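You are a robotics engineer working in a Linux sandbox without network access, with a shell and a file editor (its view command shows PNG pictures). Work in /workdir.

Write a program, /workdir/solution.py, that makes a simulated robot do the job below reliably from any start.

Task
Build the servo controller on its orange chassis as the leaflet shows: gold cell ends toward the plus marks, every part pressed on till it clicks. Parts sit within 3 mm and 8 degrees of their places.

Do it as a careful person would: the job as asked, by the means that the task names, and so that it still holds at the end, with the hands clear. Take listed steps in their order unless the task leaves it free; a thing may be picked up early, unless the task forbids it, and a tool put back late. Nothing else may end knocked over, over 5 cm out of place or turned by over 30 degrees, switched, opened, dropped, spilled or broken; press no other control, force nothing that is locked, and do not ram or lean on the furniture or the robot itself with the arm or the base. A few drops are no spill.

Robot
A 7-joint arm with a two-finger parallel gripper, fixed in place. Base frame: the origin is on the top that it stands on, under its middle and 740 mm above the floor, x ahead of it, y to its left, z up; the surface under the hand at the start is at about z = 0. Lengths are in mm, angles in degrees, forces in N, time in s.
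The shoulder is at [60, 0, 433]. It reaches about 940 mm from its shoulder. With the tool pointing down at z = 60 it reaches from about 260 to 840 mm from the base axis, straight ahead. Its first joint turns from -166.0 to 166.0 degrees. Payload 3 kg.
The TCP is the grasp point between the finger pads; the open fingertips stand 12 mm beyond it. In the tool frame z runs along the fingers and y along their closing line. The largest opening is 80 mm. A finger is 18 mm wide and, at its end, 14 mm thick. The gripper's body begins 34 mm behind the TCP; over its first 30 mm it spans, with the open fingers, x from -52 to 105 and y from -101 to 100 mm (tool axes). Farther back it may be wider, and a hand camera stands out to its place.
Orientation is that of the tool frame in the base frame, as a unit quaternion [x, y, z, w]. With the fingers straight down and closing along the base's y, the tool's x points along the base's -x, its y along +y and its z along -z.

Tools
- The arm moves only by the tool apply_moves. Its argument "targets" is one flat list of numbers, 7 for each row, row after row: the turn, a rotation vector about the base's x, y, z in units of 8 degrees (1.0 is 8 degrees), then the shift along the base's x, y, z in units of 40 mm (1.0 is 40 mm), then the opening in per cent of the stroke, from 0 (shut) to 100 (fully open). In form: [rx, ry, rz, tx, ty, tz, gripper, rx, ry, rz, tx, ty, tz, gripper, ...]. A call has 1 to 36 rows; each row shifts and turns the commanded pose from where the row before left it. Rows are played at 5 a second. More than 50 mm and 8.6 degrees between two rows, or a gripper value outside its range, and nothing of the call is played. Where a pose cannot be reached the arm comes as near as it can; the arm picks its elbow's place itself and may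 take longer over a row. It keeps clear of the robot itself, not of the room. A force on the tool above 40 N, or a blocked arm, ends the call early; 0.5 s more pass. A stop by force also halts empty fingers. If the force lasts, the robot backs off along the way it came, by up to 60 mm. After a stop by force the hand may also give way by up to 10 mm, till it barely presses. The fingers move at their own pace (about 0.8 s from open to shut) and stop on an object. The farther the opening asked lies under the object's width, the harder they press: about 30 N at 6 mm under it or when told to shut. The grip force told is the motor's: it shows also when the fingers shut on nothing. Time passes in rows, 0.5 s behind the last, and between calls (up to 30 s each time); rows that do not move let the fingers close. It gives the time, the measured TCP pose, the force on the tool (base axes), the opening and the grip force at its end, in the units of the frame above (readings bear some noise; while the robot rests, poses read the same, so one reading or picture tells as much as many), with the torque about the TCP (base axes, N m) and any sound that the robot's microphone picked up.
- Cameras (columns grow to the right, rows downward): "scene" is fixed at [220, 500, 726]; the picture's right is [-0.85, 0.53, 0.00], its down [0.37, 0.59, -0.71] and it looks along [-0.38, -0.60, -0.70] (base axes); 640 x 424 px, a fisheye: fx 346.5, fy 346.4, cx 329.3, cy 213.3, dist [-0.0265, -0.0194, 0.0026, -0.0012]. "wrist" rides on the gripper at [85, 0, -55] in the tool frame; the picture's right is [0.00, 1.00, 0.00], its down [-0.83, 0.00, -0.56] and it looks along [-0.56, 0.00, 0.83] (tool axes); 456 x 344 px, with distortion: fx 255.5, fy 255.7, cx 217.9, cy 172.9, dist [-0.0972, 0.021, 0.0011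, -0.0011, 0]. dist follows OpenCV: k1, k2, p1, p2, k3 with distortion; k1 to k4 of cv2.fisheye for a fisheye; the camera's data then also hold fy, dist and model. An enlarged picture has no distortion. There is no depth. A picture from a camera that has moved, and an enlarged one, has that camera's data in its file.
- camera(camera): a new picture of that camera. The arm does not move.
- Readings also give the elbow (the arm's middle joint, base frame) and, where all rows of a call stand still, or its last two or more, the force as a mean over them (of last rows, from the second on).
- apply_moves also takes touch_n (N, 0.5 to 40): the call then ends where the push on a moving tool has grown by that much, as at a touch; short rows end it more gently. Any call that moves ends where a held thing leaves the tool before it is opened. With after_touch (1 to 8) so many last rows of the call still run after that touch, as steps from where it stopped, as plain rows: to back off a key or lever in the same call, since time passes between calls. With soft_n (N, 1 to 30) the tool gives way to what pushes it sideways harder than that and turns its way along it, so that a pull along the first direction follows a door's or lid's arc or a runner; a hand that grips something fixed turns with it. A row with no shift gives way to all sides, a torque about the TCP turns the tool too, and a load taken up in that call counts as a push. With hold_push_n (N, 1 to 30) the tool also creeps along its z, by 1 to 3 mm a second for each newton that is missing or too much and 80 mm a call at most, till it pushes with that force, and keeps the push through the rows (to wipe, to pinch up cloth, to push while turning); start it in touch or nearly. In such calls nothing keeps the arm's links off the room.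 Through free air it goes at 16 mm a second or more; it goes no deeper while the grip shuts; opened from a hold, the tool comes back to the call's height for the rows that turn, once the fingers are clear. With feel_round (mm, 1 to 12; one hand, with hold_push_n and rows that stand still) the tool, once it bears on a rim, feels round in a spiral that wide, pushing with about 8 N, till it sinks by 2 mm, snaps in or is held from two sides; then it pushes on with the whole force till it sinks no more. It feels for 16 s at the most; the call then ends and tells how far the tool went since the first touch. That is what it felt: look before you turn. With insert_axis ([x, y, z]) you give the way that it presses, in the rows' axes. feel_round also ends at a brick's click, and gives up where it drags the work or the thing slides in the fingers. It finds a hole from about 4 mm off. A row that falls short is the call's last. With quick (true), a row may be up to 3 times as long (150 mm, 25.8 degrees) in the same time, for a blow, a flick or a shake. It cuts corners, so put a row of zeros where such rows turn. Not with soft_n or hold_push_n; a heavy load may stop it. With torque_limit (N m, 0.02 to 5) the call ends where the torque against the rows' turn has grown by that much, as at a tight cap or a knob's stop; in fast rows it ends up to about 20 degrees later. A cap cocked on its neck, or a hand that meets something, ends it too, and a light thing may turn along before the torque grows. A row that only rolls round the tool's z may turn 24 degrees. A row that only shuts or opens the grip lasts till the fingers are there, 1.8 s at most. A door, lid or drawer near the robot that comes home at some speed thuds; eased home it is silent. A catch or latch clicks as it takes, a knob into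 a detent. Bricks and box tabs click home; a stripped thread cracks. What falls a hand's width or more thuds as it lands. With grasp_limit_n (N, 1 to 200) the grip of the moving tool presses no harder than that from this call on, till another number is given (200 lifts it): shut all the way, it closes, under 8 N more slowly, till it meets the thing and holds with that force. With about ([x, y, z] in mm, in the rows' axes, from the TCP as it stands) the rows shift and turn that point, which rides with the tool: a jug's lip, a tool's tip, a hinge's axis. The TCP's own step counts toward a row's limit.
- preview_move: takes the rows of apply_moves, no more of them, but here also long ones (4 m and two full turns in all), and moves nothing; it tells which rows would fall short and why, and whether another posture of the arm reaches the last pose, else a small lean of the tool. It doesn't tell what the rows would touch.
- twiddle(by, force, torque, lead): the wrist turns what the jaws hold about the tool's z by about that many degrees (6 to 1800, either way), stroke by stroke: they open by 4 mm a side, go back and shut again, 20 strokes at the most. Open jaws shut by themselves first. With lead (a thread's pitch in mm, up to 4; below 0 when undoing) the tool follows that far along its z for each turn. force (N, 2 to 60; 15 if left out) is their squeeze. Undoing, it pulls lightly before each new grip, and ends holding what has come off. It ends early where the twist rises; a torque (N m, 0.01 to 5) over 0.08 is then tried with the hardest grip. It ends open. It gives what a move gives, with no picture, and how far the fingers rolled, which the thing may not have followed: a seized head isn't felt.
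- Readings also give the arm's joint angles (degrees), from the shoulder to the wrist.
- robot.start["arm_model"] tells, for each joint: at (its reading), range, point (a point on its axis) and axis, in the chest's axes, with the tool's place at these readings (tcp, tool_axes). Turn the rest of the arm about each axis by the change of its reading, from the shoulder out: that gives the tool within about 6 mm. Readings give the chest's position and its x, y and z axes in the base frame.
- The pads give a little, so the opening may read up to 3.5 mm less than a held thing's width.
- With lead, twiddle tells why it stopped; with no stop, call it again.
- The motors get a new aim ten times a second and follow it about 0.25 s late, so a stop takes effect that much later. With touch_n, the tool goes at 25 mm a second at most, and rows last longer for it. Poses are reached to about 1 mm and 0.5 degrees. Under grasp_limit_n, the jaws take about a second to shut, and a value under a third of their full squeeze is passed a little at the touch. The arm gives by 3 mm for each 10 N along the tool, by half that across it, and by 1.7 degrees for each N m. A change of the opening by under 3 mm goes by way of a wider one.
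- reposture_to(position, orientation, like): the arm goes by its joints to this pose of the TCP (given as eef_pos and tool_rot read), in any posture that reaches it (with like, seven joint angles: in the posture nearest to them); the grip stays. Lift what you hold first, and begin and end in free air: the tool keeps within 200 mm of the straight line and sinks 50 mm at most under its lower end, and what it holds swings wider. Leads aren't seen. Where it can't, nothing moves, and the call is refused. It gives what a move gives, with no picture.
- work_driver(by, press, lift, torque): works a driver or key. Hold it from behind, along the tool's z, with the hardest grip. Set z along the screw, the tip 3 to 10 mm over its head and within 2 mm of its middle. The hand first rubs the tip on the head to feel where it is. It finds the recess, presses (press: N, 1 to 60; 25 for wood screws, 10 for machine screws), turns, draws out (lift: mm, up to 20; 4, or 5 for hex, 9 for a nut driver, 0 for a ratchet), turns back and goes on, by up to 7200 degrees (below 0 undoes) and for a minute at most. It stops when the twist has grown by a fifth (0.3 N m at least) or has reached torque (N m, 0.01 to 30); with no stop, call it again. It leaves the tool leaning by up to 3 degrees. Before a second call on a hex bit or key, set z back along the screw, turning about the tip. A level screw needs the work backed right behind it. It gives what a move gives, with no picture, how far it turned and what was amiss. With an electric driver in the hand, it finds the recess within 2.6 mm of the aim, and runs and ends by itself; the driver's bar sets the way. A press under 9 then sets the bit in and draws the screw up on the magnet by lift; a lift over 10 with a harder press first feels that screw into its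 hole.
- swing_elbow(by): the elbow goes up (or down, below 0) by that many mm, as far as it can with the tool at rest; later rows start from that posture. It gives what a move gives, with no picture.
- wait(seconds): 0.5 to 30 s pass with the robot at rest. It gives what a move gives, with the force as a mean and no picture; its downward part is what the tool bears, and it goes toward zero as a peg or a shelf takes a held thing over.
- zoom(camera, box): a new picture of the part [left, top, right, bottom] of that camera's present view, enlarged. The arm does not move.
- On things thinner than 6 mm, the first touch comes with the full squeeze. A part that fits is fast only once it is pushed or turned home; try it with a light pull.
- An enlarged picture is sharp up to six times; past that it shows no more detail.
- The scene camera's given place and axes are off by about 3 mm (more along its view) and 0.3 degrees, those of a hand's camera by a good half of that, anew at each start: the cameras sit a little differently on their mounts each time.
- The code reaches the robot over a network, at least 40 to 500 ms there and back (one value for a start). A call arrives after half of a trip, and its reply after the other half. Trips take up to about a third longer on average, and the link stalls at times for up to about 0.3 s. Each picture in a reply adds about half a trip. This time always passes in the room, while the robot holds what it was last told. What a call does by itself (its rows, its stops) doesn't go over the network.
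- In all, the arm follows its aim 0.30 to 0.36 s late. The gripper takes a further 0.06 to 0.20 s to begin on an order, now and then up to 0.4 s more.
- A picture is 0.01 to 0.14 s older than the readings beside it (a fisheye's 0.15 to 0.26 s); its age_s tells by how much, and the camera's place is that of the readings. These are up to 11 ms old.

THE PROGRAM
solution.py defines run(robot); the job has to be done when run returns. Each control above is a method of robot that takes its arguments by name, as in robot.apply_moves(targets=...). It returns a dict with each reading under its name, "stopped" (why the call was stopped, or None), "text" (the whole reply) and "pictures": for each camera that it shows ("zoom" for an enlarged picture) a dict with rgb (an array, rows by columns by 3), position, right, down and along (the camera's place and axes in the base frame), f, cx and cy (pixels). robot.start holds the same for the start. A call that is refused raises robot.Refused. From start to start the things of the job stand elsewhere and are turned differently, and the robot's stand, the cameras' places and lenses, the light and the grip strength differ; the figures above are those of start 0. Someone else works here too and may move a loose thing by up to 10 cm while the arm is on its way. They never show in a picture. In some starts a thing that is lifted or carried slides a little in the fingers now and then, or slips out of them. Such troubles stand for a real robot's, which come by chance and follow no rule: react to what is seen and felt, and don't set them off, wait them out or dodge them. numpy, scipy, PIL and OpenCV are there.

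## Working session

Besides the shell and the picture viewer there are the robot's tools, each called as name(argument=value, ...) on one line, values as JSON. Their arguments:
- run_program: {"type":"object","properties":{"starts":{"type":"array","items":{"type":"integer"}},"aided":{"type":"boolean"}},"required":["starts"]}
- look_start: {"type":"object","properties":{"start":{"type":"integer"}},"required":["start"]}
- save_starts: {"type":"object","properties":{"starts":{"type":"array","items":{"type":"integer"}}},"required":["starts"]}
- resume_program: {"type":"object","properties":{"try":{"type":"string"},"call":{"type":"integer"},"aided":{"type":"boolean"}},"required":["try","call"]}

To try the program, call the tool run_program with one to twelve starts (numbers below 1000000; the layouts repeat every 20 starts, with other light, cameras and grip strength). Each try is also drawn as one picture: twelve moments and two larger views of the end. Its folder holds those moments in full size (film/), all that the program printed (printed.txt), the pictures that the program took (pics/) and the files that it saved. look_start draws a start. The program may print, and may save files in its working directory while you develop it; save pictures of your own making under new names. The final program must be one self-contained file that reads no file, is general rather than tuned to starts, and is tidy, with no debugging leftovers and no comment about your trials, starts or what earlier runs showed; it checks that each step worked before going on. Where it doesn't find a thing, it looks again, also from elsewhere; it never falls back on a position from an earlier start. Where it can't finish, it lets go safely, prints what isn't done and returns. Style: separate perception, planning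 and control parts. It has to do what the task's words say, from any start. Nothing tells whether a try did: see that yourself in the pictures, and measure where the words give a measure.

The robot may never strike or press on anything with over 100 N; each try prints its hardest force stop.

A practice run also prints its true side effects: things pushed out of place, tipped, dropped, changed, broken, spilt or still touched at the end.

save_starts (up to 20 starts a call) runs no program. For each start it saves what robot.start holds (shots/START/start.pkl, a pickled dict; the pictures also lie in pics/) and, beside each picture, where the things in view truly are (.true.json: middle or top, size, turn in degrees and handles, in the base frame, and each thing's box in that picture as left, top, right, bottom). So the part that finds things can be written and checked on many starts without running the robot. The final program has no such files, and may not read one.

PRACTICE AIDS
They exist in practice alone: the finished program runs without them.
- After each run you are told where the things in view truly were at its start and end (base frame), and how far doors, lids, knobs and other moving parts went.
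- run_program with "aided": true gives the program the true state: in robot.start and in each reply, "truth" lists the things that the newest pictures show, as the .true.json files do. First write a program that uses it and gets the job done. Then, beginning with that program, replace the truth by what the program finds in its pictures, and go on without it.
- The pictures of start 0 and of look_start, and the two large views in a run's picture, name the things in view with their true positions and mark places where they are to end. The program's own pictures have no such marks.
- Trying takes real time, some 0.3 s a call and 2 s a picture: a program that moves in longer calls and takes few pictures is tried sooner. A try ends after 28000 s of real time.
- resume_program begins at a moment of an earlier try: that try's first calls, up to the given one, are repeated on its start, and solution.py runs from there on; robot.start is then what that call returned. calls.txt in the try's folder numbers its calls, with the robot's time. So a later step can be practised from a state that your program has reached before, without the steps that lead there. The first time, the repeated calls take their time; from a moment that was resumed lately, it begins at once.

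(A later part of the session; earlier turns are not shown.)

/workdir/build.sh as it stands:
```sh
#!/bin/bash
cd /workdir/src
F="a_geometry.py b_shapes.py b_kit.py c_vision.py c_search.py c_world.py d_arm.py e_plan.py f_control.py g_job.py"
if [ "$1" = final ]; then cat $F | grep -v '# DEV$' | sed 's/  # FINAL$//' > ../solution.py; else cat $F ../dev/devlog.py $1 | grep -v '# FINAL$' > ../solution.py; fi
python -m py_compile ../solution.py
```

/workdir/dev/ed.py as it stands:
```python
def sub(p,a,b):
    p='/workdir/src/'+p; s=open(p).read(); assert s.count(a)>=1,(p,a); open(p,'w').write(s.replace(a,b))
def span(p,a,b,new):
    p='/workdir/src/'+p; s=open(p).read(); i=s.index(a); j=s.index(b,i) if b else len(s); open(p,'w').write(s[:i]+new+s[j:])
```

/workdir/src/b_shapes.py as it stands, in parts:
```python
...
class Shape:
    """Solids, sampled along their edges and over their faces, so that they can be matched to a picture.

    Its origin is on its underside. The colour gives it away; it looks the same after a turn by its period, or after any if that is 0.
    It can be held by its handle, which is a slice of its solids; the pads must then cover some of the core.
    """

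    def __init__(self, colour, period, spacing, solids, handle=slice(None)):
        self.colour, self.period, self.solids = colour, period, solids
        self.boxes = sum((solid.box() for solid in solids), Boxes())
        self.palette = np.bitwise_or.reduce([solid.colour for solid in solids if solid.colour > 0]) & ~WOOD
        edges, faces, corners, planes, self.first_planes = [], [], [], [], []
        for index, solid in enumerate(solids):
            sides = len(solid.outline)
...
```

```bash
cd /workdir/src; cat g_job.py
```

```text
# ======================================================================================
# Control: the job
# ======================================================================================

BEARINGS = (0, -40, -80, 40, 80)
LINE_UP = 18.0
TRIES = 16
FEELERS = 24
HEAVIEST = 1.6


class Scout:
    """Moves the camera about to learn where things are."""

    def __init__(self, arm, bench):
        self.arm, self.bench = arm, bench

    def look_from(self, options, target, room):
        """A picture from the best of the (cost, tool pose) options, or None if the arm gets to none of them."""
        try:
            self.arm.travel(plan_look(options, target, room, self.arm.posture), room)
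        except Trouble as trouble:
            print(f'Could not look at {np.round(target[:2])}: {trouble}')
            return None
        return self.arm.look()

    def look_at(self, target, distance, yaw, lean, room):
        """A picture of the target from above, with the hand turned by about the yaw and leaning by about this much."""
        return self.look_from([(abs(turn) + abs(pitch - lean), aimed_at(target, distance, yaw + turn, pitch))
                               for turn in (0, 20, -20, 40, -40) for pitch in (0, 22, 40)], target, room)

    def overlook(self, bearing, radius, room):
        """A picture of the bench in this direction, from high up."""
        target = carry(pose((60, 0, 0), bearing), (radius, 0, 0))
        return self.look_from([(abs(turn) / 3 + (30 - pitch), aimed_at(target, 520, bearing + turn, pitch))
                               for turn in (0, 30, -30, 60, -60) for pitch in (30, 20, 8)], target, room)

    def survey(self):
        """Sweep over the bench, keeping above everything and over wood that has been seen, and find the chassis."""
        bench, best = self.bench, (LIKELY, None)
        self.arm.move(shifted(self.arm.aim, z=max(330 - self.arm.aim[2, 3], 0)))
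        bench.views.append(self.arm.look())
        for offset, radius in ((0, 340), (15, 420), (-15, 260)):
            for bearing in BEARINGS:
                bench.map_out()
                view = self.overlook(bearing + offset, radius, bench.room() + all_below(275))
                if view is not None:
                    bench.views.append(view)
                    for spot in blobs(view, CHASSIS) if best[0] < 0.75 else []:
                        best = max(best, locate(view, CHASSIS, spot), key=score_of)
            if best[1] is not None:
                bench.chassis = best[1]
                bench.map_out()
                bench.find_leaflet()
                bench.map_out()
                return
        raise Trouble('the chassis was not found')

    def measure_chassis(self):
        """Look at the chassis from all round, for its exact place, the camera's mount and the plus marks."""
        bench, views = self.bench, []
        for turn in range(0, 360, 45):
            distance, lean = (150, 0) if turn % 90 else (260, 40)
            middle = carry(bench.chassis, (0, -10, PLATE_TOP))
            views += filter(None, [self.look_at(middle, distance, heading(bench.chassis) + turn, lean, bench.room())])
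        if len(views) < 4:
            raise Trouble('the chassis could not be seen from enough sides')
        bench.chassis, self.arm.mount = calibrate(CHASSIS, bench.chassis, views, self.arm.mount)
        log('chassis', bench.chassis[:3, 3], heading(bench.chassis), (self.arm.mount - TOOL_TO_CAMERA)[:3, 3], turn_between(TOOL_TO_CAMERA, self.arm.mount), len(views), [round(likeness(v, CHASSIS, bench.chassis), 2) for v in views])  # DEV
        if np.median([likeness(view, CHASSIS, bench.chassis) for view in views]) < LIKELY:
            raise Trouble('the chassis does not look as it should')
        for cell in (part for part in bench.parts if part.shape is CELL):
            if plus_end(views, bench.chassis, cell.seat[0, 3]) < 0:
                cell.seat = cell.seat @ pose(yaw=180)

    def scan(self, search):
        """Enlarge each patch of the last picture that may be one of the parts searched for."""
        zooms = []
        for shape, spot in search.leads(self.arm.wide):
            span = max(0.7 * shape.size.max(), 30)
            view = next((old for at, size, old in zooms if size == span and norm((at - spot)[:2]) < 0.35 * span), None)
            if view is None:
                view = self.arm.zoom(spot + CUBE * (span, span, 10))
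                zooms.append((spot, span, view))
            search.judge(view, shape, spot)

    def take_stock(self):
        """Find the loose parts and the cell rest."""
        bench, rest = self.bench, Part('cell rest', CELL_REST)
        search = Search(bench.parts + [rest], bench.assembly(fine=True), OWN_BODY + bench.leaflet + bench.walls)
        for bearing in (0, -35, -70, 35, 70):
            view = self.overlook(bearing, 330, bench.room())
            if view is not None:
                bench.views.append(view)
                self.scan(search)
        for thing, sighting in search.best(LIKELY):
            thing.place = sighting.place
            log('found', thing.name, round(sighting.score, 2), thing.place[:2, 3], round(heading(thing.place)), truth(thing, thing.place))  # DEV
        if rest.place is not None:
            bench.cell_rest = CELL_REST.boxes.at(rest.place)
        for part in (part for part in bench.parts if part.place is not None):
            part.place = bench.settled(part.shape, part.place)
        bench.map_out()
        keep_map(bench)  # DEV

    def dump(self):  # DEV
        self.arm.move(opening=80, rests=3); self.arm.look(); log('TRUTH', [(t['name'], carry(inv(self.bench.chassis), t['centre']), t['tilt']) for t in (W[0].truth or []) if not any(p.place is not None and norm(carry(p.place, p.shape.middle) - t['centre']) < 4 for p in self.bench.parts) and norm(carry(inv(self.bench.chassis), t['centre'])) < 300 and 'rest' not in t['name'] and 'leaf' not in t['name'] and 'chassis' not in t['name']])  # DEV
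  # DEV
    def sweep(self, part, room):
        """Pictures (None if one fails) round where a part was last seen, of all the bench, then from other sides."""
        yaw = heading(self.arm.tool) + 180
        nearby = [] if part.last_seen is None else [part.last_seen[:3, 3] * (1, 1, 0)]
        for near, turn in itertools.product(nearby, (0, 90)):
            yield self.look_at(near, 330 + turn, yaw + turn, 30, room)
        for radius, bearing in itertools.product((300, 520), (0, -45, -90, 45, 90)):
            yield self.overlook(bearing + CHANCE.uniform(-15, 15), radius + CHANCE.uniform(-50, 50), room)
        for near, turn in itertools.product(nearby, (0, 90, 180, 270)):
            yield self.look_at(near, 300, yaw + turn, 0, room)

    def inspect(self, part, spot, room):
        """Look at a spot from all round; returns the likeness and the pose of the part's best fit there."""
        bench, shape, views, yaw = self.bench, part.shape, [], heading(self.arm.tool) + 180
        for turn, lean in ((0, 0), (90, 40), (120, 0), (240, 0)):
            if self.look_at(spot, 230 + shape.size.max(), yaw + turn, lean, room):
                views.append(self.arm.zoom(spot + CUBE * (shape.size.max() / 2 + 20)))
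                views[-1].screens = bench.screens(part, spot)
                bench.mute_known(views[-1], shape)
        seeds = [T for T in (bench.chassis @ part.seat, part.last_seen)
                 if T is not None and norm(carry(T, shape.middle) - spot) < 25 + shape.size.max() / 2]
        keep_inspection(part, spot, bench, len(views))  # DEV
        return fit_freely(views, shape, spot, seeds) if len(views) > 1 else (0.0, None)

    def seek(self, part):
        """Find a part anew, however and wherever it lies. The longer that takes, the weaker the leads it follows."""
        bench, shape, visited, best = self.bench, part.shape, [], (0.0, None)
        room = bench.room() + all_below(70 + shape.size.max() / 3)
        above = [] if part.last_seen is None else [carry(part.last_seen, shape.middle) + 20 * UP]
        leads = [bench.lead(part, 0.6, np.r_[point[:2], shape.size.min() / 2], point) for point in above]
        for bar, view in itertools.zip_longest(np.linspace(0.55, 0.2, 20), self.sweep(part, room)):
            if view is not None:
                bench.mute_known(view, shape)
                leads += [bench.lead(part, *patch, view.camera[:3, 3]) for patch in new_patches(view, shape)]
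            leads = [lead for lead in leads if all(norm(lead[1] - at) > 14 + shape.size.max() / 3 for at in visited)]
            strength, spot = max(leads, key=lambda lead: lead[0], default=(0, None))
            log('  seek', part.name, [(round(float(s), 2), p.round()) for s, p in sorted(leads, key=lambda l: -l[0])[:3]])  # DEV
            if strength > bar:
                visited.append(spot)
                fit = self.inspect(part, spot, room)
                if fit[1] is not None: log('  inspect', round(fit[0], 2), carry(fit[1], shape.middle), 'tilt', round(tilt(fit[1])), truth(part, fit[1]), 'cpu', clock())  # DEV
                best = max(best, fit, key=score_of)
            if best[0] > 0.53 + 0.35 * bar:
                bench.note(part, bench.settled(shape, shape.levelled(shape.unrolled(best[1]), 5)))
                return bench.map_out()


@dataclass
class Hold:
    """A part in the fingers, with the pose that it rested in, the tool's pose in the part's frame, and the opening."""
    part: Part
    rest: np.ndarray
    grasp: np.ndarray
    width: float

    @property
    def load(self):
        return self.part.shape.bounds.at(inv(self.grasp))


class Fitter:
    """Takes the parts and presses them on."""

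    def __init__(self, arm, bench, scout):
        self.arm, self.bench, self.scout, self.hold = arm, bench, scout, None

    def fit(self, part):
        """Get one part on, trying again after a mishap; after every second one, the part is looked for afresh."""
        failures = 0
        for attempt in range(TRIES):
            try:
                if attempt:
                    self.recover()
                if failures >= 2 and not part.fitted:
                    self.bench.note(part, None)
                failures %= 2
                if (part.fitted or self.advance(part)) and self.secure(part):
                    return
            except self.arm.mishaps as trouble:
                print(f'Trouble with the {part.name}: {trouble}.')
                failures += 1
        raise Trouble(f'the {part.name} would not go on')

    def advance(self, part):
        """Take the next step with a part: find it, free it, set it upright or seat it; tells whether it is on."""
        arm, bench, lost = self.arm, self.bench, [other for other in self.bench.parts if other.place is None]
        for other in lost:
            self.scout.seek(other)
        if part.place is None:
            raise Trouble('it was not found')
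        if part in lost and bench.in_seat(part) and not arm.pops:
            return self.press_on(part)
        grips = next_grasps(part, part.place, bench, arm.posture)
        if not grips and tilt(part.place) < TOPPLE:
            raise Trouble('the hand cannot get to its seat')
        picks = plan_pick(part, part.place, grips, bench, arm.posture) if not 8 < tilt(part.place) < TOPPLE else []
        if not picks:
            self.fetch(part)
        elif self.take(part, picks):
            return self.seat(part) if tilt(self.hold.rest) < TOPPLE and not arm.pops else self.park()

    def secure(self, part):
        """Mend what popped off as a part went on; tells whether it can stay. The knob can't, over a loose board."""
        if self.mend():
            return True
        print(f'Something popped off as the {part.name} went on, and has not clicked again.')
        if part.shape is KNOB:
            part.fitted, self.arm.pops = False, 1
        return part.fitted

    def retire(self):
        """End with empty fingers, well above the work."""
        arm = self.arm
        try:
            self.recover()
        except arm.mishaps:
            if self.hold:
                arm.move(shifted(arm.aim, z=-arm.aim[2, 3]), step=10, touch_n=3)
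                arm.move(opening=arm.width + RELEASE, rests=2)
        arm.move(shifted(arm.aim, z=max(180 - arm.aim[2, 3], 0)), step=12)

    def recover(self):
        """Rise clear of the work and set down what the fingers still hold; what does not come along is left."""
        arm, hold, began = self.arm, self.hold, self.arm.tool
        above = shifted(arm.aim, z=max(150 - arm.aim[2, 3], 0))
        risen = arm.move(above, step=12, rests=4)
        if hold and (not risen or arm.width < hold.width - 4):
            print(f'The {hold.part.name} is no longer in the fingers.')
            hold.part.last_seen, self.hold = began @ inv(hold.grasp), None
            arm.move(opening=hold.width + RELEASE, rests=2)
            arm.move(above, step=12)
            self.scout.dump()  # DEV
        elif hold:
            self.park()

    def study(self, part, slack=6.0):
        """A new enlarged picture of a part."""
        self.arm.look()
        view = self.arm.zoom(carry(part.place, part.shape.middle + (part.shape.size / 2 + slack) * CUBE))
        view.screens = self.bench.screens(part, part.place[:3, 3])
        return view

    def close_in(self, part, strokes):
        """Come down over the part, looking twice; returns the tool's poses down to the grip, or None if it moved."""
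        arm, bench, planned = self.arm, self.bench, part.place
        stroke = arm.travel(strokes, bench.room())
        arm.go(stroke.poses[0], stroke.opening)
        views = [self.study(part, 12)]
        score, place = relocate(views[0], part.shape, planned)
        log(' hover', round(score, 2), round(stroke.cost), round(stroke.opening), arm.posture.round(), truth(part, planned))  # DEV
        if score < 0.5:
            print(f'The {part.name} is not where it was.')
            return bench.note(part, None)
        bench.note(part, place)
        if apart(part.place, planned) > 8 or norm(turn_between(planned, part.place)) > 12:
            return bench.map_out()
        run = inv(planned) @ stroke.poses
        arm.go(part.place @ run[2], touch_n=6)
        views.append(self.study(part))
        place = refine(part.shape, part.place, views, (2, 1.5, 1, 0.6), (0, 1, 2, 5))
        log('  z', (place - part.place)[:3, 3], round(likeness(views[1], part.shape, place), 2))  # DEV
        place = refine(part.shape, bench.settled(part.shape, place), views, (1.5, 1, 0.6))
        if likeness(views[1], part.shape, place) < 0.5 and views[1].unscreened(carry(place, part.shape.middle))[0]:
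            arm.go(stroke.poses[0])
            return bench.note(part, place if score > GOOD else None)
        part.place = place
        return place @ run

    def take(self, part, strokes):
        """Go down to the part, grip it and lift it; tells whether it was still there to be taken."""
        arm, poses = self.arm, self.close_in(part, strokes)
        if poses is None:
            return False
        opening = arm.opening
        if not (arm.move(poses[-2], touch_n=6) and arm.move(poses[-1], step=3, touch_n=4)):
            arm.move(poses[-2])
            arm.move(poses[0])
            raise Trouble('the fingers met something')
        arm.move(opening=0, rests=3, grasp_limit_n=6)
        arm.move(rests=3, grasp_limit_n=200)
        part.place = squeezed(part.shape, part.place, arm.tool)[0]
        view = self.study(part)
        place = squeezed(part.shape, relocate(view, part.shape, part.place, (0, 1))[1], view.tool)[0]
        log('  shut', arm.width, (arm.tool - arm.aim)[:3, 3], (place - part.place)[:3, 3], turn_between(part.place, place), round(likeness(view, part.shape, place), 2), truth(part, place, arm.tool), 'in tool', (inv(view.tool) @ place)[:3, 3], round(heading(inv(view.tool) @ place), 1))  # DEV
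        if arm.width < 0.6 * part.shape.size.min() and arm.width < part.width - 4:
            arm.move(opening=opening, rests=2)
            arm.move(poses[-2])
            arm.move(poses[0])
            raise Trouble('the fingers shut on nothing')
        self.hold, seated = Hold(part, place, inv(place) @ view.tool, arm.width), self.bench.in_seat(part)
        self.bench.note(part, None)
        arm.go(poses[-2], step=3 if seated else 6)
        if seated:
            self.draw_out(poses)
        arm.go(poses[0])
        arm.clicks = 0
        return True

    def draw_out(self, poses):
        """Feel that a part that was lifted from its seat has come off alone; else put it back."""
        arm, hold = self.arm, self.hold
        arm.go(shifted(poses[-2], z=3), rests=3)
        log('  drawn', arm.force, arm.pops)  # DEV
        if arm.force[2] < -HEAVIEST:
            arm.move(poses[-1], step=2, touch_n=4)
            self.let_go(RELEASE + 1)
            self.bench.note(hold.part, hold.rest)
            hold.part.fitted = arm.pops > 0
            arm.go(poses[0])
            raise Trouble('it is fast to something else')

    def check_hold(self):
        if self.arm.width < self.hold.width - 4:
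            raise Trouble('the fingers have shut')

    def park(self, keep_off=Boxes()):
        """Set the held part down on a free spot."""
        arm, hold = self.arm, self.hold
        strokes, _ = plan_parking(hold.part, hold.grasp, hold.rest, self.bench, arm.posture, keep_off)
        stroke = arm.travel(strokes, self.bench.room(), hold.load)
        log(' park at', stroke.target[:2, 3], 'lean', round(np.degrees(np.arccos(-0.99999 * stroke.poses[-1][2, 2]))))  # DEV
        self.check_hold()
        if arm.move(stroke.poses[-2], touch_n=3):
            arm.move(shifted(stroke.poses[-1], z=-3), step=1.5, touch_n=2.5)
        self.let_go(12)
        self.bench.note(hold.part, stroke.target)
        arm.go(shifted(arm.aim, z=12))
        arm.go(stroke.poses[0])
        self.mend()
        if tilt(hold.rest) > 8:
            self.bench.note(hold.part, None)

    def let_go(self, by):
        self.check_hold()
        self.hold = None
        self.arm.move(opening=self.arm.width + by, rests=2)

    def fetch(self, part, keep_off=Boxes(), depth=2):
        """Move a part to a spot from which it can be taken to its seat; or first one that is in its way."""
        picks = plan_fetch(part, self.bench, self.arm.posture, keep_off)
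        if not picks and not depth:
            raise Trouble('there is no room to take it')
        if not picks:
            other, needed = in_the_way(part, self.bench, self.arm.posture)
            print(f'The {other.name} is in the way of the {part.name}.')
            self.fetch(other, keep_off + needed, depth - 1)
        elif self.take(part, picks):
            self.park(keep_off)

    def seat(self, part):
        """Lower the held part into its seat, let go of it there, and press it on."""
        arm, bench, hold = self.arm, self.bench, self.hold
        centred = hold.grasp @ pose((0, carry(inv(hold.grasp), part.tip)[1], 0))
        stroke = arm.travel(plan_seating(part, centred, part.drop + 0.5, bench, arm.posture), bench.room(), hold.load)
        log(' seat', round(stroke.cost), arm.posture.round(), 'centred by', (inv(hold.grasp) @ centred)[:3, 3])  # DEV
        goal = stroke.target @ centred
        arm.go(shifted(goal, z=LINE_UP), touch_n=4)
        self.find_way_in(part, goal)
        self.let_go(RELEASE + 1)
        bench.note(part, stroke.target)
        arm.go(shifted(arm.aim, z=20), step=7)
        arm.go(shifted(goal, z=HOVER))
        if part.shape is KNOB and arm.pops and not arm.clicks:
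            raise Trouble('the board has popped off under it')
        return self.press_on(part)

    def find_way_in(self, part, goal):
        """Lower the held part till it is just over its seat; where it meets a rim, lift it and try beside that."""
        arm, hole = self.arm, Hole()
        for _ in range(FEELERS):
            down = arm.ease_down(goal[2, 3] + part.drop, part.drag)
            self.check_hold()
            if arm.pops and not arm.clicks:
                raise Trouble('another part has popped off')
            if down:
                log('  in   ', (inv(goal) @ arm.tool)[:3, 3], arm.force @ goal[:3, :3])  # DEV
                return
            log('  touch', (inv(goal) @ arm.tool)[:3, 3], arm.force @ goal[:3, :3])  # DEV
            hole.missed((arm.tool - goal)[:2, 3], arm.force[:2])
            above = arm.tool[2, 3] - goal[2, 3] + 2
            arm.go(shifted(arm.aim, z=goal[2, 3] + above - arm.aim[2, 3]))
            arm.go(shifted(goal, *hole.likeliest(), above), rests=2)
        raise Trouble('it found no way in')

    def press_on(self, part):
        """Press a part that lies in its seat till it clicks, unless it has done so."""
        if not self.arm.clicks:
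            self.press(part)
        if not self.arm.clicks:
            raise Trouble('it did not click')
        part.place = nearest_alike(part.shape, self.bench.chassis @ part.seat, part.place)
        part.fitted, self.arm.clicks = True, 0
        return True

    def mend(self):
        """If parts were heard to pop off, press the fitted ones till as many have clicked; tells whether they have."""
        arm, fitted = self.arm, [part for part in self.bench.parts if part.fitted]
        for part in fitted + fitted[:1]:
            if arm.pops > 0:
                arm.clicks = 0
                self.press(part)
                arm.pops -= arm.clicks
        mended, arm.pops, arm.clicks = arm.pops <= 0, 0, 0
        return mended

    def press(self, part):
        """Press on a part with the shut fingertips; gently, as a hard push near an end of the board levers that off."""
        arm, strokes = self.arm, plan_press(part, self.bench, self.arm.posture)
        if not strokes:
            return
        arm.go(opening=0)
        stroke = arm.travel(strokes, self.bench.room())
        arm.go(shifted(stroke.poses[-1], z=14), touch_n=4)
        arm.move(shifted(stroke.poses[-1], z=4), step=1, rests=2, touch_n=2)
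        arm.ease_down(stroke.poses[-1][2, 3] - 7, part.drag + 3)
        log('  press', part.name, (arm.tool - stroke.poses[-1])[:3, 3], arm.force, arm.clicks)  # DEV
        arm.move(stroke.poses[0])


def run(robot):
    robot = Watched(robot)  # DEV
    arm = Arm(robot)
    bench = Bench(arm.tool[:2, 3], robot.start['pictures']['scene']['position'])
    arm, bench = resumed(robot, arm, bench)  # DEV
    scout = Scout(arm, bench)
    fitter = Fitter(arm, bench, scout)
    try:
        if bench.chassis is None: scout.survey(); scout.measure_chassis(); scout.take_stock()  # DEV
        scout.survey()  # FINAL
        scout.measure_chassis()  # FINAL
        scout.take_stock()  # FINAL
        for part in bench.parts:
            if part.fitted: continue  # DEV
            checkpoint(part, arm, bench)  # DEV
            fitter.fit(part)
    except arm.mishaps as trouble:
        print(f'Giving up: {trouble}.')
    fitter.retire()
    left = [part.name for part in bench.parts if not part.fitted]
    print(f'Not fitted: {", ".join(left)}.' if left else 'The servo controller is built.')
```

```bash
cd /workdir/src; cat e_plan.py
```

```text
# ======================================================================================
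# Planning: where to look from, how to take a part, and where to put it
# ======================================================================================

HOVER = 75.0
RELEASE = 5.0
TOPPLE = 26.0
RISES = (0, 1.5, 4, 6.5, 9.4)
LEANS = (0, 5, -5, 10, -10, 20, -20, 30, -30)


@dataclass
class Stroke:
    """Tool poses on a straight run down to the last one, the opening to come with, and the posture to begin in."""
    poses: np.ndarray
    opening: float
    cost: float
    target: np.ndarray = None
    posture: np.ndarray = None


def cheapest(strokes, room, near, load=Boxes(), wanted=5):
    """The strokes that the arm can make, the best first; near is the posture that it comes from."""
    found = []
    for stroke in sorted(strokes, key=lambda stroke: stroke.cost):
        q, ease = stroke_postures(stroke.poses, HAND_BODY + fingers(stroke.opening) + load, room)
        if len(q):
            costs = stroke.cost + 0.12 * joint_distance(q, near) + 50 * (1 - ease)
            found.append(Stroke(stroke.poses, stroke.opening, costs.min(), stroke.target, q[costs.argmin()]))
        if len(found) == wanted:
            break
    return sorted(found, key=lambda stroke: stroke.cost)


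def tightness(body_room, finger_room):
    return 1.5 * np.maximum(12 - body_room, 0) + 4 * np.maximum(3 - finger_room, 0)


def body_room(poses, room):
    """How much further than it must the hand's body is from everything, at each pose."""
    return np.minimum(HAND_BODY.gap(poses, PEDESTAL, 20) - 5, HAND_BODY.gap(poses, room + BENCH, 20) - 3)


def clear_stroke(poses, opening, width, room, cost, target=None, snug=1.2):
    """A list with the stroke if the hand has room for it, dearer where that is tight; else an empty list."""
    poses, claws = np.array(poses), fingers(opening, width)
    spare = min(body_room(poses, room).min(), claws.gap(poses, PEDESTAL, 20).min() - 6)
    if spare < 0 or (finger_room := claws.gap(poses, room, 10).min() - snug) < 0:
        return []
    too_close = (HAND_BODY + claws).gap(poses[0], PEDESTAL, 20)[0] < 12
    return [] if too_close else [Stroke(poses, opening, cost + tightness(spare, finger_room), target)]


def run_in(T, plumb=1.0):
    """The poses by which the tool comes down to T: along its own axis, and at the last plumb, in this share."""
    above = pose(np.multiply.outer(12 * plumb, UP)) @ T @ pose(np.multiply.outer(12 * (plumb - 1), UP))
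    return np.array([above @ pose(-back * UP) for back in (HOVER - 12, 40, 20, 0)] + [T])


def aimed_at(target, distance, yaw, pitch):
    """The tool pose that has the target in the middle of the camera's picture."""
    T = downward((0, 0, 0), yaw, pitch)
    camera = T @ TOOL_TO_CAMERA
    return shifted(T, *(target - distance * camera[:3, 2] - camera[:3, 3]))


def plan_look(options, target, room, near):
    """The best ones of the (cost, tool pose) options from which the target can be seen."""
    hand, now = HAND_BODY + fingers(80), link_frames(near)[0, 7]
    gaps = hand.gap(np.array([T for _, T in options]), room + PEDESTAL + BENCH, 40)
    strokes = [Stroke(T[None], 80, cost + 0.05 * norm(turn_between(now, T))) for (cost, T), gap in zip(options, gaps)
               if gap > 25 and not OWN_BODY.hide(target, (T @ TOOL_TO_CAMERA)[:3, 3], -8)[0]]
    return cheapest(strokes, room, near)


def alike_turns(shape):
    """The turns about its upright axis that leave a shape as it was."""
    return [pose(yaw=yaw) for yaw in np.arange(0, 360, shape.period or 22.5)]


def nearest_alike(shape, T, wanted):
    """Of the poses in which the shape looks as it does at T, the one that is turned least from the wanted one."""
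    return min((T @ turn for turn in alike_turns(shape)), key=lambda alike: norm(turn_between(alike, wanted)))


def grasp_at(tip, yaw, pitch):
    """The tool pose whose fingertips reach down to the tip, when it leans by the pitch about its closing line."""
    return downward(tip + np.multiply.outer(9 * abs(np.sin(np.radians(pitch))), UP), yaw, pitch) @ pose(-FINGERTIP * UP)


def squeezed(shape, place, tools):
    """The poses of a shape once the pads have shut on it with the tool at these poses, and how far that turns it."""
    line, middle = tools[..., :3, 1], carry(place, shape.handle_middle)
    local = line @ place[:3, :3]
    if shape.axis is None:
        face = local * (abs(local) == abs(local).max(-1, keepdims=True))
    else:
        end = np.multiply.outer(local @ shape.axis, shape.axis)
        face = np.where(norm(end, axis=-1, keepdims=True) > 0.7, end, local - end)
    about = np.cross(unit(face) @ place[:3, :3].T, line)
    turn = np.degrees(np.arcsin(np.minimum(norm(about, axis=-1, keepdims=True), 1)))
    centred = middle + line * dot(tools[..., :3, 3] - middle, line)[..., None]
    return twist(np.concatenate([centred, turn * unit(about)], -1)) @ pose(-middle) @ place, turn[..., 0]


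def grasps(part):
    """(cost, tool pose in the part's frame) for its own grip, leant and raised as far as it holds; the best first."""
    flips, options = (0, 180) if part.shape.period == 360 else (0,), []
    for aside, rise, flip, pitch in itertools.product(part.asides, RISES, flips, LEANS):
        G = grasp_at(np.add(part.tip, (aside, 0, rise)), part.across + flip, pitch)
        bite = part.shape.handle[:, 2].max() - carry(G, FINGERTIP * UP)[2]
        if bite > 3.4 and (gap := HAND_BODY.gap(G, part.shape.boxes)[0]) > 6:
            options.append((abs(pitch) + abs(aside) + 4 * rise + max(20 - gap, 0) + 5 * max(6 - bite, 0), G))
    return sorted(options, key=lambda option: option[0])


def openings(width):
    return [(0, min(width + 15, 80)), (8, width + 8)]


def plan_seating(part, grasp, drop, bench, near):
    """Strokes that take a part, held by this grasp, straight down to the drop above its seat."""
    room, strokes = bench.room(part, fine=True), []
    for turn in alike_turns(part.shape):
        seat = bench.chassis @ part.seat @ turn
        poses = [shifted(seat @ grasp, z=z) for z in (HOVER, 50, 25, drop)]
        strokes += clear_stroke(poses, part.width + RELEASE, part.width, room, 0, seat, snug=0.2)
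    return cheapest(strokes, bench.room(part), near, part.shape.bounds.at(inv(grasp)), 3)


def plan_press(part, bench, near):
    """Strokes that bring the shut fingertips straight down on the first of a part's tops that they can get to."""
    room, now = bench.room(part, fine=True) + part.shape.boxes.at(shifted(part.place, z=-1.5)), link_frames(near)[0, 7]
    for top in part.tops:
        strokes = []
        for yaw, pitch in itertools.product(range(0, 360, 45), (0, 10, -10, 20, -20)):
            T = part.place @ grasp_at(carry(pose(top, yaw), (-9 * np.sign(pitch), 0, 0)), yaw, pitch)
            cost = 2 * abs(pitch) + 0.1 * norm(turn_between(now, T))
            strokes += clear_stroke([shifted(T, z=z) for z in (HOVER - 15, 30, 0)], 0, 0, room, cost, snug=0.2)
        if strokes := cheapest(strokes, bench.room(), near, wanted=3):
            return strokes
    return []


class Hole:
    """Where the way into a seat may lie, as chances on a grid round the place where it was thought to be."""
    OFFSETS = np.stack(np.meshgrid(*[np.arange(-4, 4.1, 0.2)] * 2), -1)

    def __init__(self):
        squares = dot(self.OFFSETS, self.OFFSETS)
        self.chances = np.exp(-squares / (2 * 0.5 ** 2)) + 0.06 * np.exp(-squares / (2 * 1.3 ** 2))

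    def missed(self, offset, push):
        """The part stood on the rim at this offset. A sideways push from the rim's edge points to the way in."""
        self.chances *= 1 - 0.85 * np.exp(-(norm(self.OFFSETS - offset, axis=-1) / 0.7) ** 4)
        self.chances *= 1.2 + np.tanh(dot(self.OFFSETS - offset, unit(push)) * max(norm(push) - 0.8, 0))

    def likeliest(self):
        return self.OFFSETS.reshape(-1, 2)[cv2.GaussianBlur(self.chances, (0, 0), 2).argmax()]


def seating_grasps(part, bench, near):
    """(cost, tool pose in the part's frame) for the best grasps by which the part can be taken to its seat."""
    found = []
    for cost, G in grasps(part):
        found += [(cost + seating.cost, G) for seating in plan_seating(part, G, part.drop - 0.8, bench, near)[:1]]
        if len(found) == 8:
            break
    return sorted(found, key=lambda option: option[0])


def off_bench(tools):
    return (HAND_BODY.lowest(tools) > 3.5) & (fingers(30).lowest(tools) > 1.8)


def righted(shape, rest, grasp):
    """The rest turned about the closing line toward upright; else as little as keeps the hand's body off the bench."""
    turns = np.array(sorted(range(-90, 91, 3), key=abs))
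    rests = shape.lowered(rest @ grasp @ pose(pitch=turns) @ inv(grasp))
    least = rests[(HAND_BODY.lowest(rests @ grasp) > 3.2).argmax()]
    useful = off_bench(rests @ grasp) & ((tilt(rests) < TOPPLE) | (abs(turns) >= 75))
    return min([least, *rests[useful]], key=lambda T: round(tilt(T) / 2))


def turning_grasps(shape, place):
    """(cost, tool pose in the part's frame) for grasps by which a fallen part can be turned toward upright."""
    rest, options = shape.lowered(place), []
    middle = carry(rest, shape.handle_middle)
    for quarter in range(0, 360, 90 if shape.period or tilt(rest) < 150 else 30):
        along = rest @ pose(yaw=quarter + 90)
        for pitch in (-33, -28, 40, 46, 51) if abs(along[2, 0]) < 0.2 else ():
            yaw, found = heading(along) - 90, []
            for back, height in itertools.product(range(-14, 15, 2), (2.2, 4, 7, 11)):
                tool = grasp_at(carry(pose((*middle[:2], height), yaw), (back, 0, 0)), yaw, pitch)
                G = inv(rest) @ tool
                if off_bench(tool)[0] and (bite := -PADS.gap(G, shape.core, 10)[0]) > 0:
                    gain = tilt(rest) - tilt(righted(shape, rest, G))
                    if gain > 20:
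                        found.append((2 * (min(tilt(rest), 90) - gain) + 6 * max(7 - bite, 0) + 0.3 * abs(back), G))
            options += sorted(found, key=lambda option: option[0])[:2]
    return sorted(options, key=lambda option: option[0])


def next_grasps(part, place, bench, near):
    """The grasps that get a part on from this place: to its seat if it is upright, else toward upright."""
    return seating_grasps(part, bench, near) if tilt(place) < TOPPLE else turning_grasps(part.shape, place)


def plan_pick(part, place, grips, bench, near):
    """Strokes that take the part from this place by one of the grips; the camera had better see it."""
    room, found, upright = bench.room(part, fine=True), [], tilt(place) < TOPPLE
    for cost, G in grips:
        if found and found[0].cost < cost + 10:
            break
        width, strokes = part.width if upright else np.ptp(part.shape.handle @ G[:3, 1]), []
        for tool in (place @ turn @ G for turn in (alike_turns(part.shape) if upright else [pose()])):
            hidden = room.hide(carry(place, part.shape.middle), (tool @ TOOL_TO_CAMERA)[:3, 3])[0]
            for extra, opening in openings(width):
                strokes += clear_stroke(run_in(tool), opening, width, room, cost + extra + 30 * hidden)
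        found = sorted(found + cheapest(strokes, room, near), key=lambda stroke: stroke.cost)
    return found


def rate_grasps(shape, place, room, knobs):
    """Runs, openings, widths and costs for rows of (yaw, pitch, shift back, shift aside, height, play, plumb)."""
    yaw, pitch, back, aside, height, play, plumb = knobs.T
    handle, middle = carry(place, shape.handle), carry(place, shape.handle_middle)
    tips = pose((*middle[:2], handle[:, 2].min()), yaw) @ pose(np.c_[back, aside, height])
    runs = run_in(grasp_at(tips[:, :3, 3], yaw, pitch), plumb)
    tools, line, (held, turn) = runs[-1], runs[-1, :, :3, 1], squeezed(shape, place, runs[-1])
    opening = 2 * abs(line @ handle.T - dot(line, tools[:, :3, 3])[:, None]).max(1) + play
    width = np.ptp(np.einsum('ni,nij->nj', line, held[:, :3, :3]) @ shape.handle.T, axis=1)
    pads = [T @ pose(yaw=side) @ pose(np.outer(span / 2, (0, 1, 0))) for side in (0, 180)
            for T, span in ((runs[-2], opening), (tools, opening), (tools, (opening + width) / 2), (tools, width))]
    finger_room = finger(0, 0).gap(pads, room + shape.beside_handle.at(place), 6).reshape(8, -1).min(0) - 1.3
    spare = body_room(runs[-3:], room + shape.boxes.at(place)).reshape(3, -1).min(0) - 0.1
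    free = (shape.core.gap(runs[-3:] @ inv(tools) @ held, room, 5).reshape(3, -1).min(0)
            - min(shape.core.gap(place, room, 5)[0] - 2.5 * (tilt(place) > 3), 1.5))
    bite = -PADS.gap(inv(held) @ tools, shape.core, 10)
    faults = np.maximum(-np.array([finger_room, spare, free, bite, 80 - opening]), 0).sum(0)
    cost = (0.5 * abs(pitch) + turn * shape.size.max() / 16 + 0.5 * abs(back) + 2.5 * abs(aside) + 0.1 * width
            + 0.5 * height + 6 * np.maximum(5 - bite, 0) + 15 - play + 5 * (1 - plumb) + tightness(spare, finger_room))
    return runs.swapaxes(0, 1), opening, width, cost + 1000 * (faults > 0) + 100 * faults


def rough_picks(part, room, near):
    """Strokes that take the part as it lies by any grasp.

    In each sector of yaw and pitch a random walk seeks the best grasp. If none is good, the best third of the walks
    go on, three times each.
    """
    shape, reach, nearby = part.shape, part.shape.core.halves.max() + 8, room.around(part.place[:3, 3], 260)
    start = heading(part.place @ pose(pitch=90 * (abs(part.place[2, 0]) > 0.7)))
    knobs = np.array([(start + yaw, pitch, 0, 0, 4, 12, 1)
                      for yaw in range(0, 360, 15) for pitch in (-29, -14, 0, 14, 27, 38, 48)])
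    sectors = knobs * (1, 1, 0, 0, 0, 0, 0)
    low, high = sectors + (-10, -9, -reach, -9, 2, 6, 0), sectors + (10, 9, reach, 9, 25, 15, 1)
    costs, picks = rate_grasps(shape, part.place, nearby, knobs)[3], []
    for widest, good_enough in ((0.4, 70), (0.2, 100), (0.1, 130), (0.06, 0)):
        for spread in np.geomspace(widest, widest / 6, 35):
            steps = CHANCE.normal(size=knobs.shape) * (CHANCE.random(knobs.shape) < 0.5)
            trial = np.clip(knobs + spread * (high - low) * steps, low, high)
            trial_costs = rate_grasps(shape, part.place, nearby, trial)[3]
            knobs, costs = np.where((trial_costs < costs)[:, None], trial, knobs), np.minimum(trial_costs, costs)
        strokes = [stroke for poses, opening, width, cost in zip(*rate_grasps(shape, part.place, nearby, knobs))
                   if cost < 1000 for stroke in clear_stroke(poses, opening, width, room, cost)]
        picks = sorted(picks + cheapest(strokes, room, near), key=lambda stroke: stroke.cost)
        if picks and picks[0].cost < good_enough:
            break
        best = np.repeat(costs.argsort()[:len(costs) // 3], 3)
        knobs, low, high, costs = knobs[best], low[best], high[best], costs[best]
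    return picks


def in_the_way(part, bench, near):
    """The loose part that most keeps the hand from this one, and the room that the hand needs."""
    others = [other for other in bench.parts if other is not part and not other.fitted and other.place is not None]
    for pick in rough_picks(part, bench.fixtures() + bench.assembly(fine=True), near)[:1] if others else []:
        swept = sum(((HAND_BODY + fingers(pick.opening)).at(T) for T in pick.poses), Boxes())
        return min(others, key=lambda other: other.shape.bounds.gap(other.place, swept)[0]), swept
    raise Trouble('there is no room to take it')


def free_spots(part, bench, around, keep_off):
    """Spots on the bare bench with room for the part and the fingers round it, the best first."""
    bare = bench.wood[::4, ::4]
    spots = GRID[::4, ::4][bare]
    radius = norm(spots - (60, 0, 0), axis=1)
    room = bench.room(part) + OWN_BODY + keep_off
    spare = np.minimum(room.distance(spots + (0, 0, 5), 300) - part.shape.size.max() / 2 - 22,
                       room.distance(spots + (0, 0, 130), 300) - 95)
    edge = cv2.distanceTransform(bench.wood.astype(np.uint8), cv2.DIST_L2, 3)[::4, ::4][bare] * GRID_STEP
    cost = (0.3 * norm(spots - around, axis=1) + 0.5 * abs(radius - 390) + 2 * np.maximum(40 - spare, 0)
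            + np.maximum(80 - edge, 0))
    chosen = []
    for spot in spots[cost.argsort()][(spare > 0)[cost.argsort()]]:
        if len(chosen) < 5 and all(norm(spot - other) > 70 for other in chosen):
            chosen.append(spot)
    return chosen


def plan_setting_down(part, grasp, rest, spot, bench, near):
    """Strokes that set the held part down on the spot, resting as given and turned any way."""
    shape, room, strokes = part.shape, bench.room(part), []
    rest = shape.lowered(shifted(rest, *-carry(rest, shape.middle)))
    for place in pose(spot, np.arange(0, 360, 30)) @ rest:
        strokes += clear_stroke(run_in(place @ grasp), 80, 0, room, 0, shape.lowered(shape.levelled(place, TOPPLE)))
    return cheapest(strokes, room, near, shape.bounds.at(inv(grasp)), 12)


def plan_parking(part, grasp, rest, bench, near, keep_off):
    """Strokes that set the held part on a free spot, righted if it can be, and whether it is easy to take there."""
    rest, fallback = righted(part.shape, rest, grasp), []
    grips = next_grasps(part, rest, bench, near)[:3]
    for spot in free_spots(part, bench, link_frames(near)[0, 7, :3, 3] * (1, 1, 0), keep_off):
        puts = plan_setting_down(part, grasp, rest, spot, bench, near)
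        handy = (put for put in puts if plan_pick(part, put.target, grips, bench, put.posture))
        if good := list(itertools.islice(handy, 2)):
            return good, True
        fallback = fallback or puts
    return fallback, False


def plan_fetch(part, bench, near, keep_off):
    """Strokes that take the part with any grasp by which it can be set down where it is easy to take again."""
    picks, passable = rough_picks(part, bench.room(part, fine=True), near), []
    for pick in picks[:3]:
        held = squeezed(part.shape, part.place, pick.poses[-1])[0]
        puts, handy = plan_parking(part, inv(held) @ pick.poses[-1], held, bench, pick.posture, keep_off)
        if handy:
            return [pick]
        passable += [pick] if puts else []
    return passable or picks
```

```bash
cd /workdir; cp -r src src_bak10; cd dev; export PYTHONPATH=.:$PYTHONPATH; python - <<'E'
from ed import *
sub('b_shapes.py','''    Its origin is on its underside. The colour gives it away; it looks the same after a turn by its period, or after any if that is 0.
    It can be held by its handle, which is a slice of its solids; the pads must then cover some of the core.
''','''    Its origin is on its underside. The colour gives it away. It looks the same after a turn by its period, or after
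    any turn if that is 0. It can be held by its handle, a slice of its solids; the pads must then cover some of the core.
''')
E
cd ..; sed -n 44,52p src/b_shapes.py; ./build.sh final; awk 'length>120 {print FNR": "length}' solution.py
```

```text
class Shape:
    """Solids, sampled along their edges and over their faces, so that they can be matched to a picture.

    Its origin is on its underside. The colour gives it away. It looks the same after a turn by its period, or after
    any turn if that is 0. It can be held by its handle, a slice of its solids; the pads must then cover some of the core.
    """

    def __init__(self, colour, period, spacing, solids, handle=slice(None)):
210: 122
```

```bash
cd /workdir/dev; export PYTHONPATH=.:$PYTHONPATH; python - <<'E'
from ed import *
sub('b_shapes.py','''    any turn if that is 0. It can be held by its handle, a slice of its solids; the pads must then cover some of the core.
''','''    any turn if that is 0. It is held by its handle, a slice of its solids; the pads must then cover some of the core.
''')
E
cd ..; ./build.sh final; awk 'length>120 {print FNR": "length}' solution.py; cp solution.py final_v2.py; ./build.sh
```

```text
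(no output)
```

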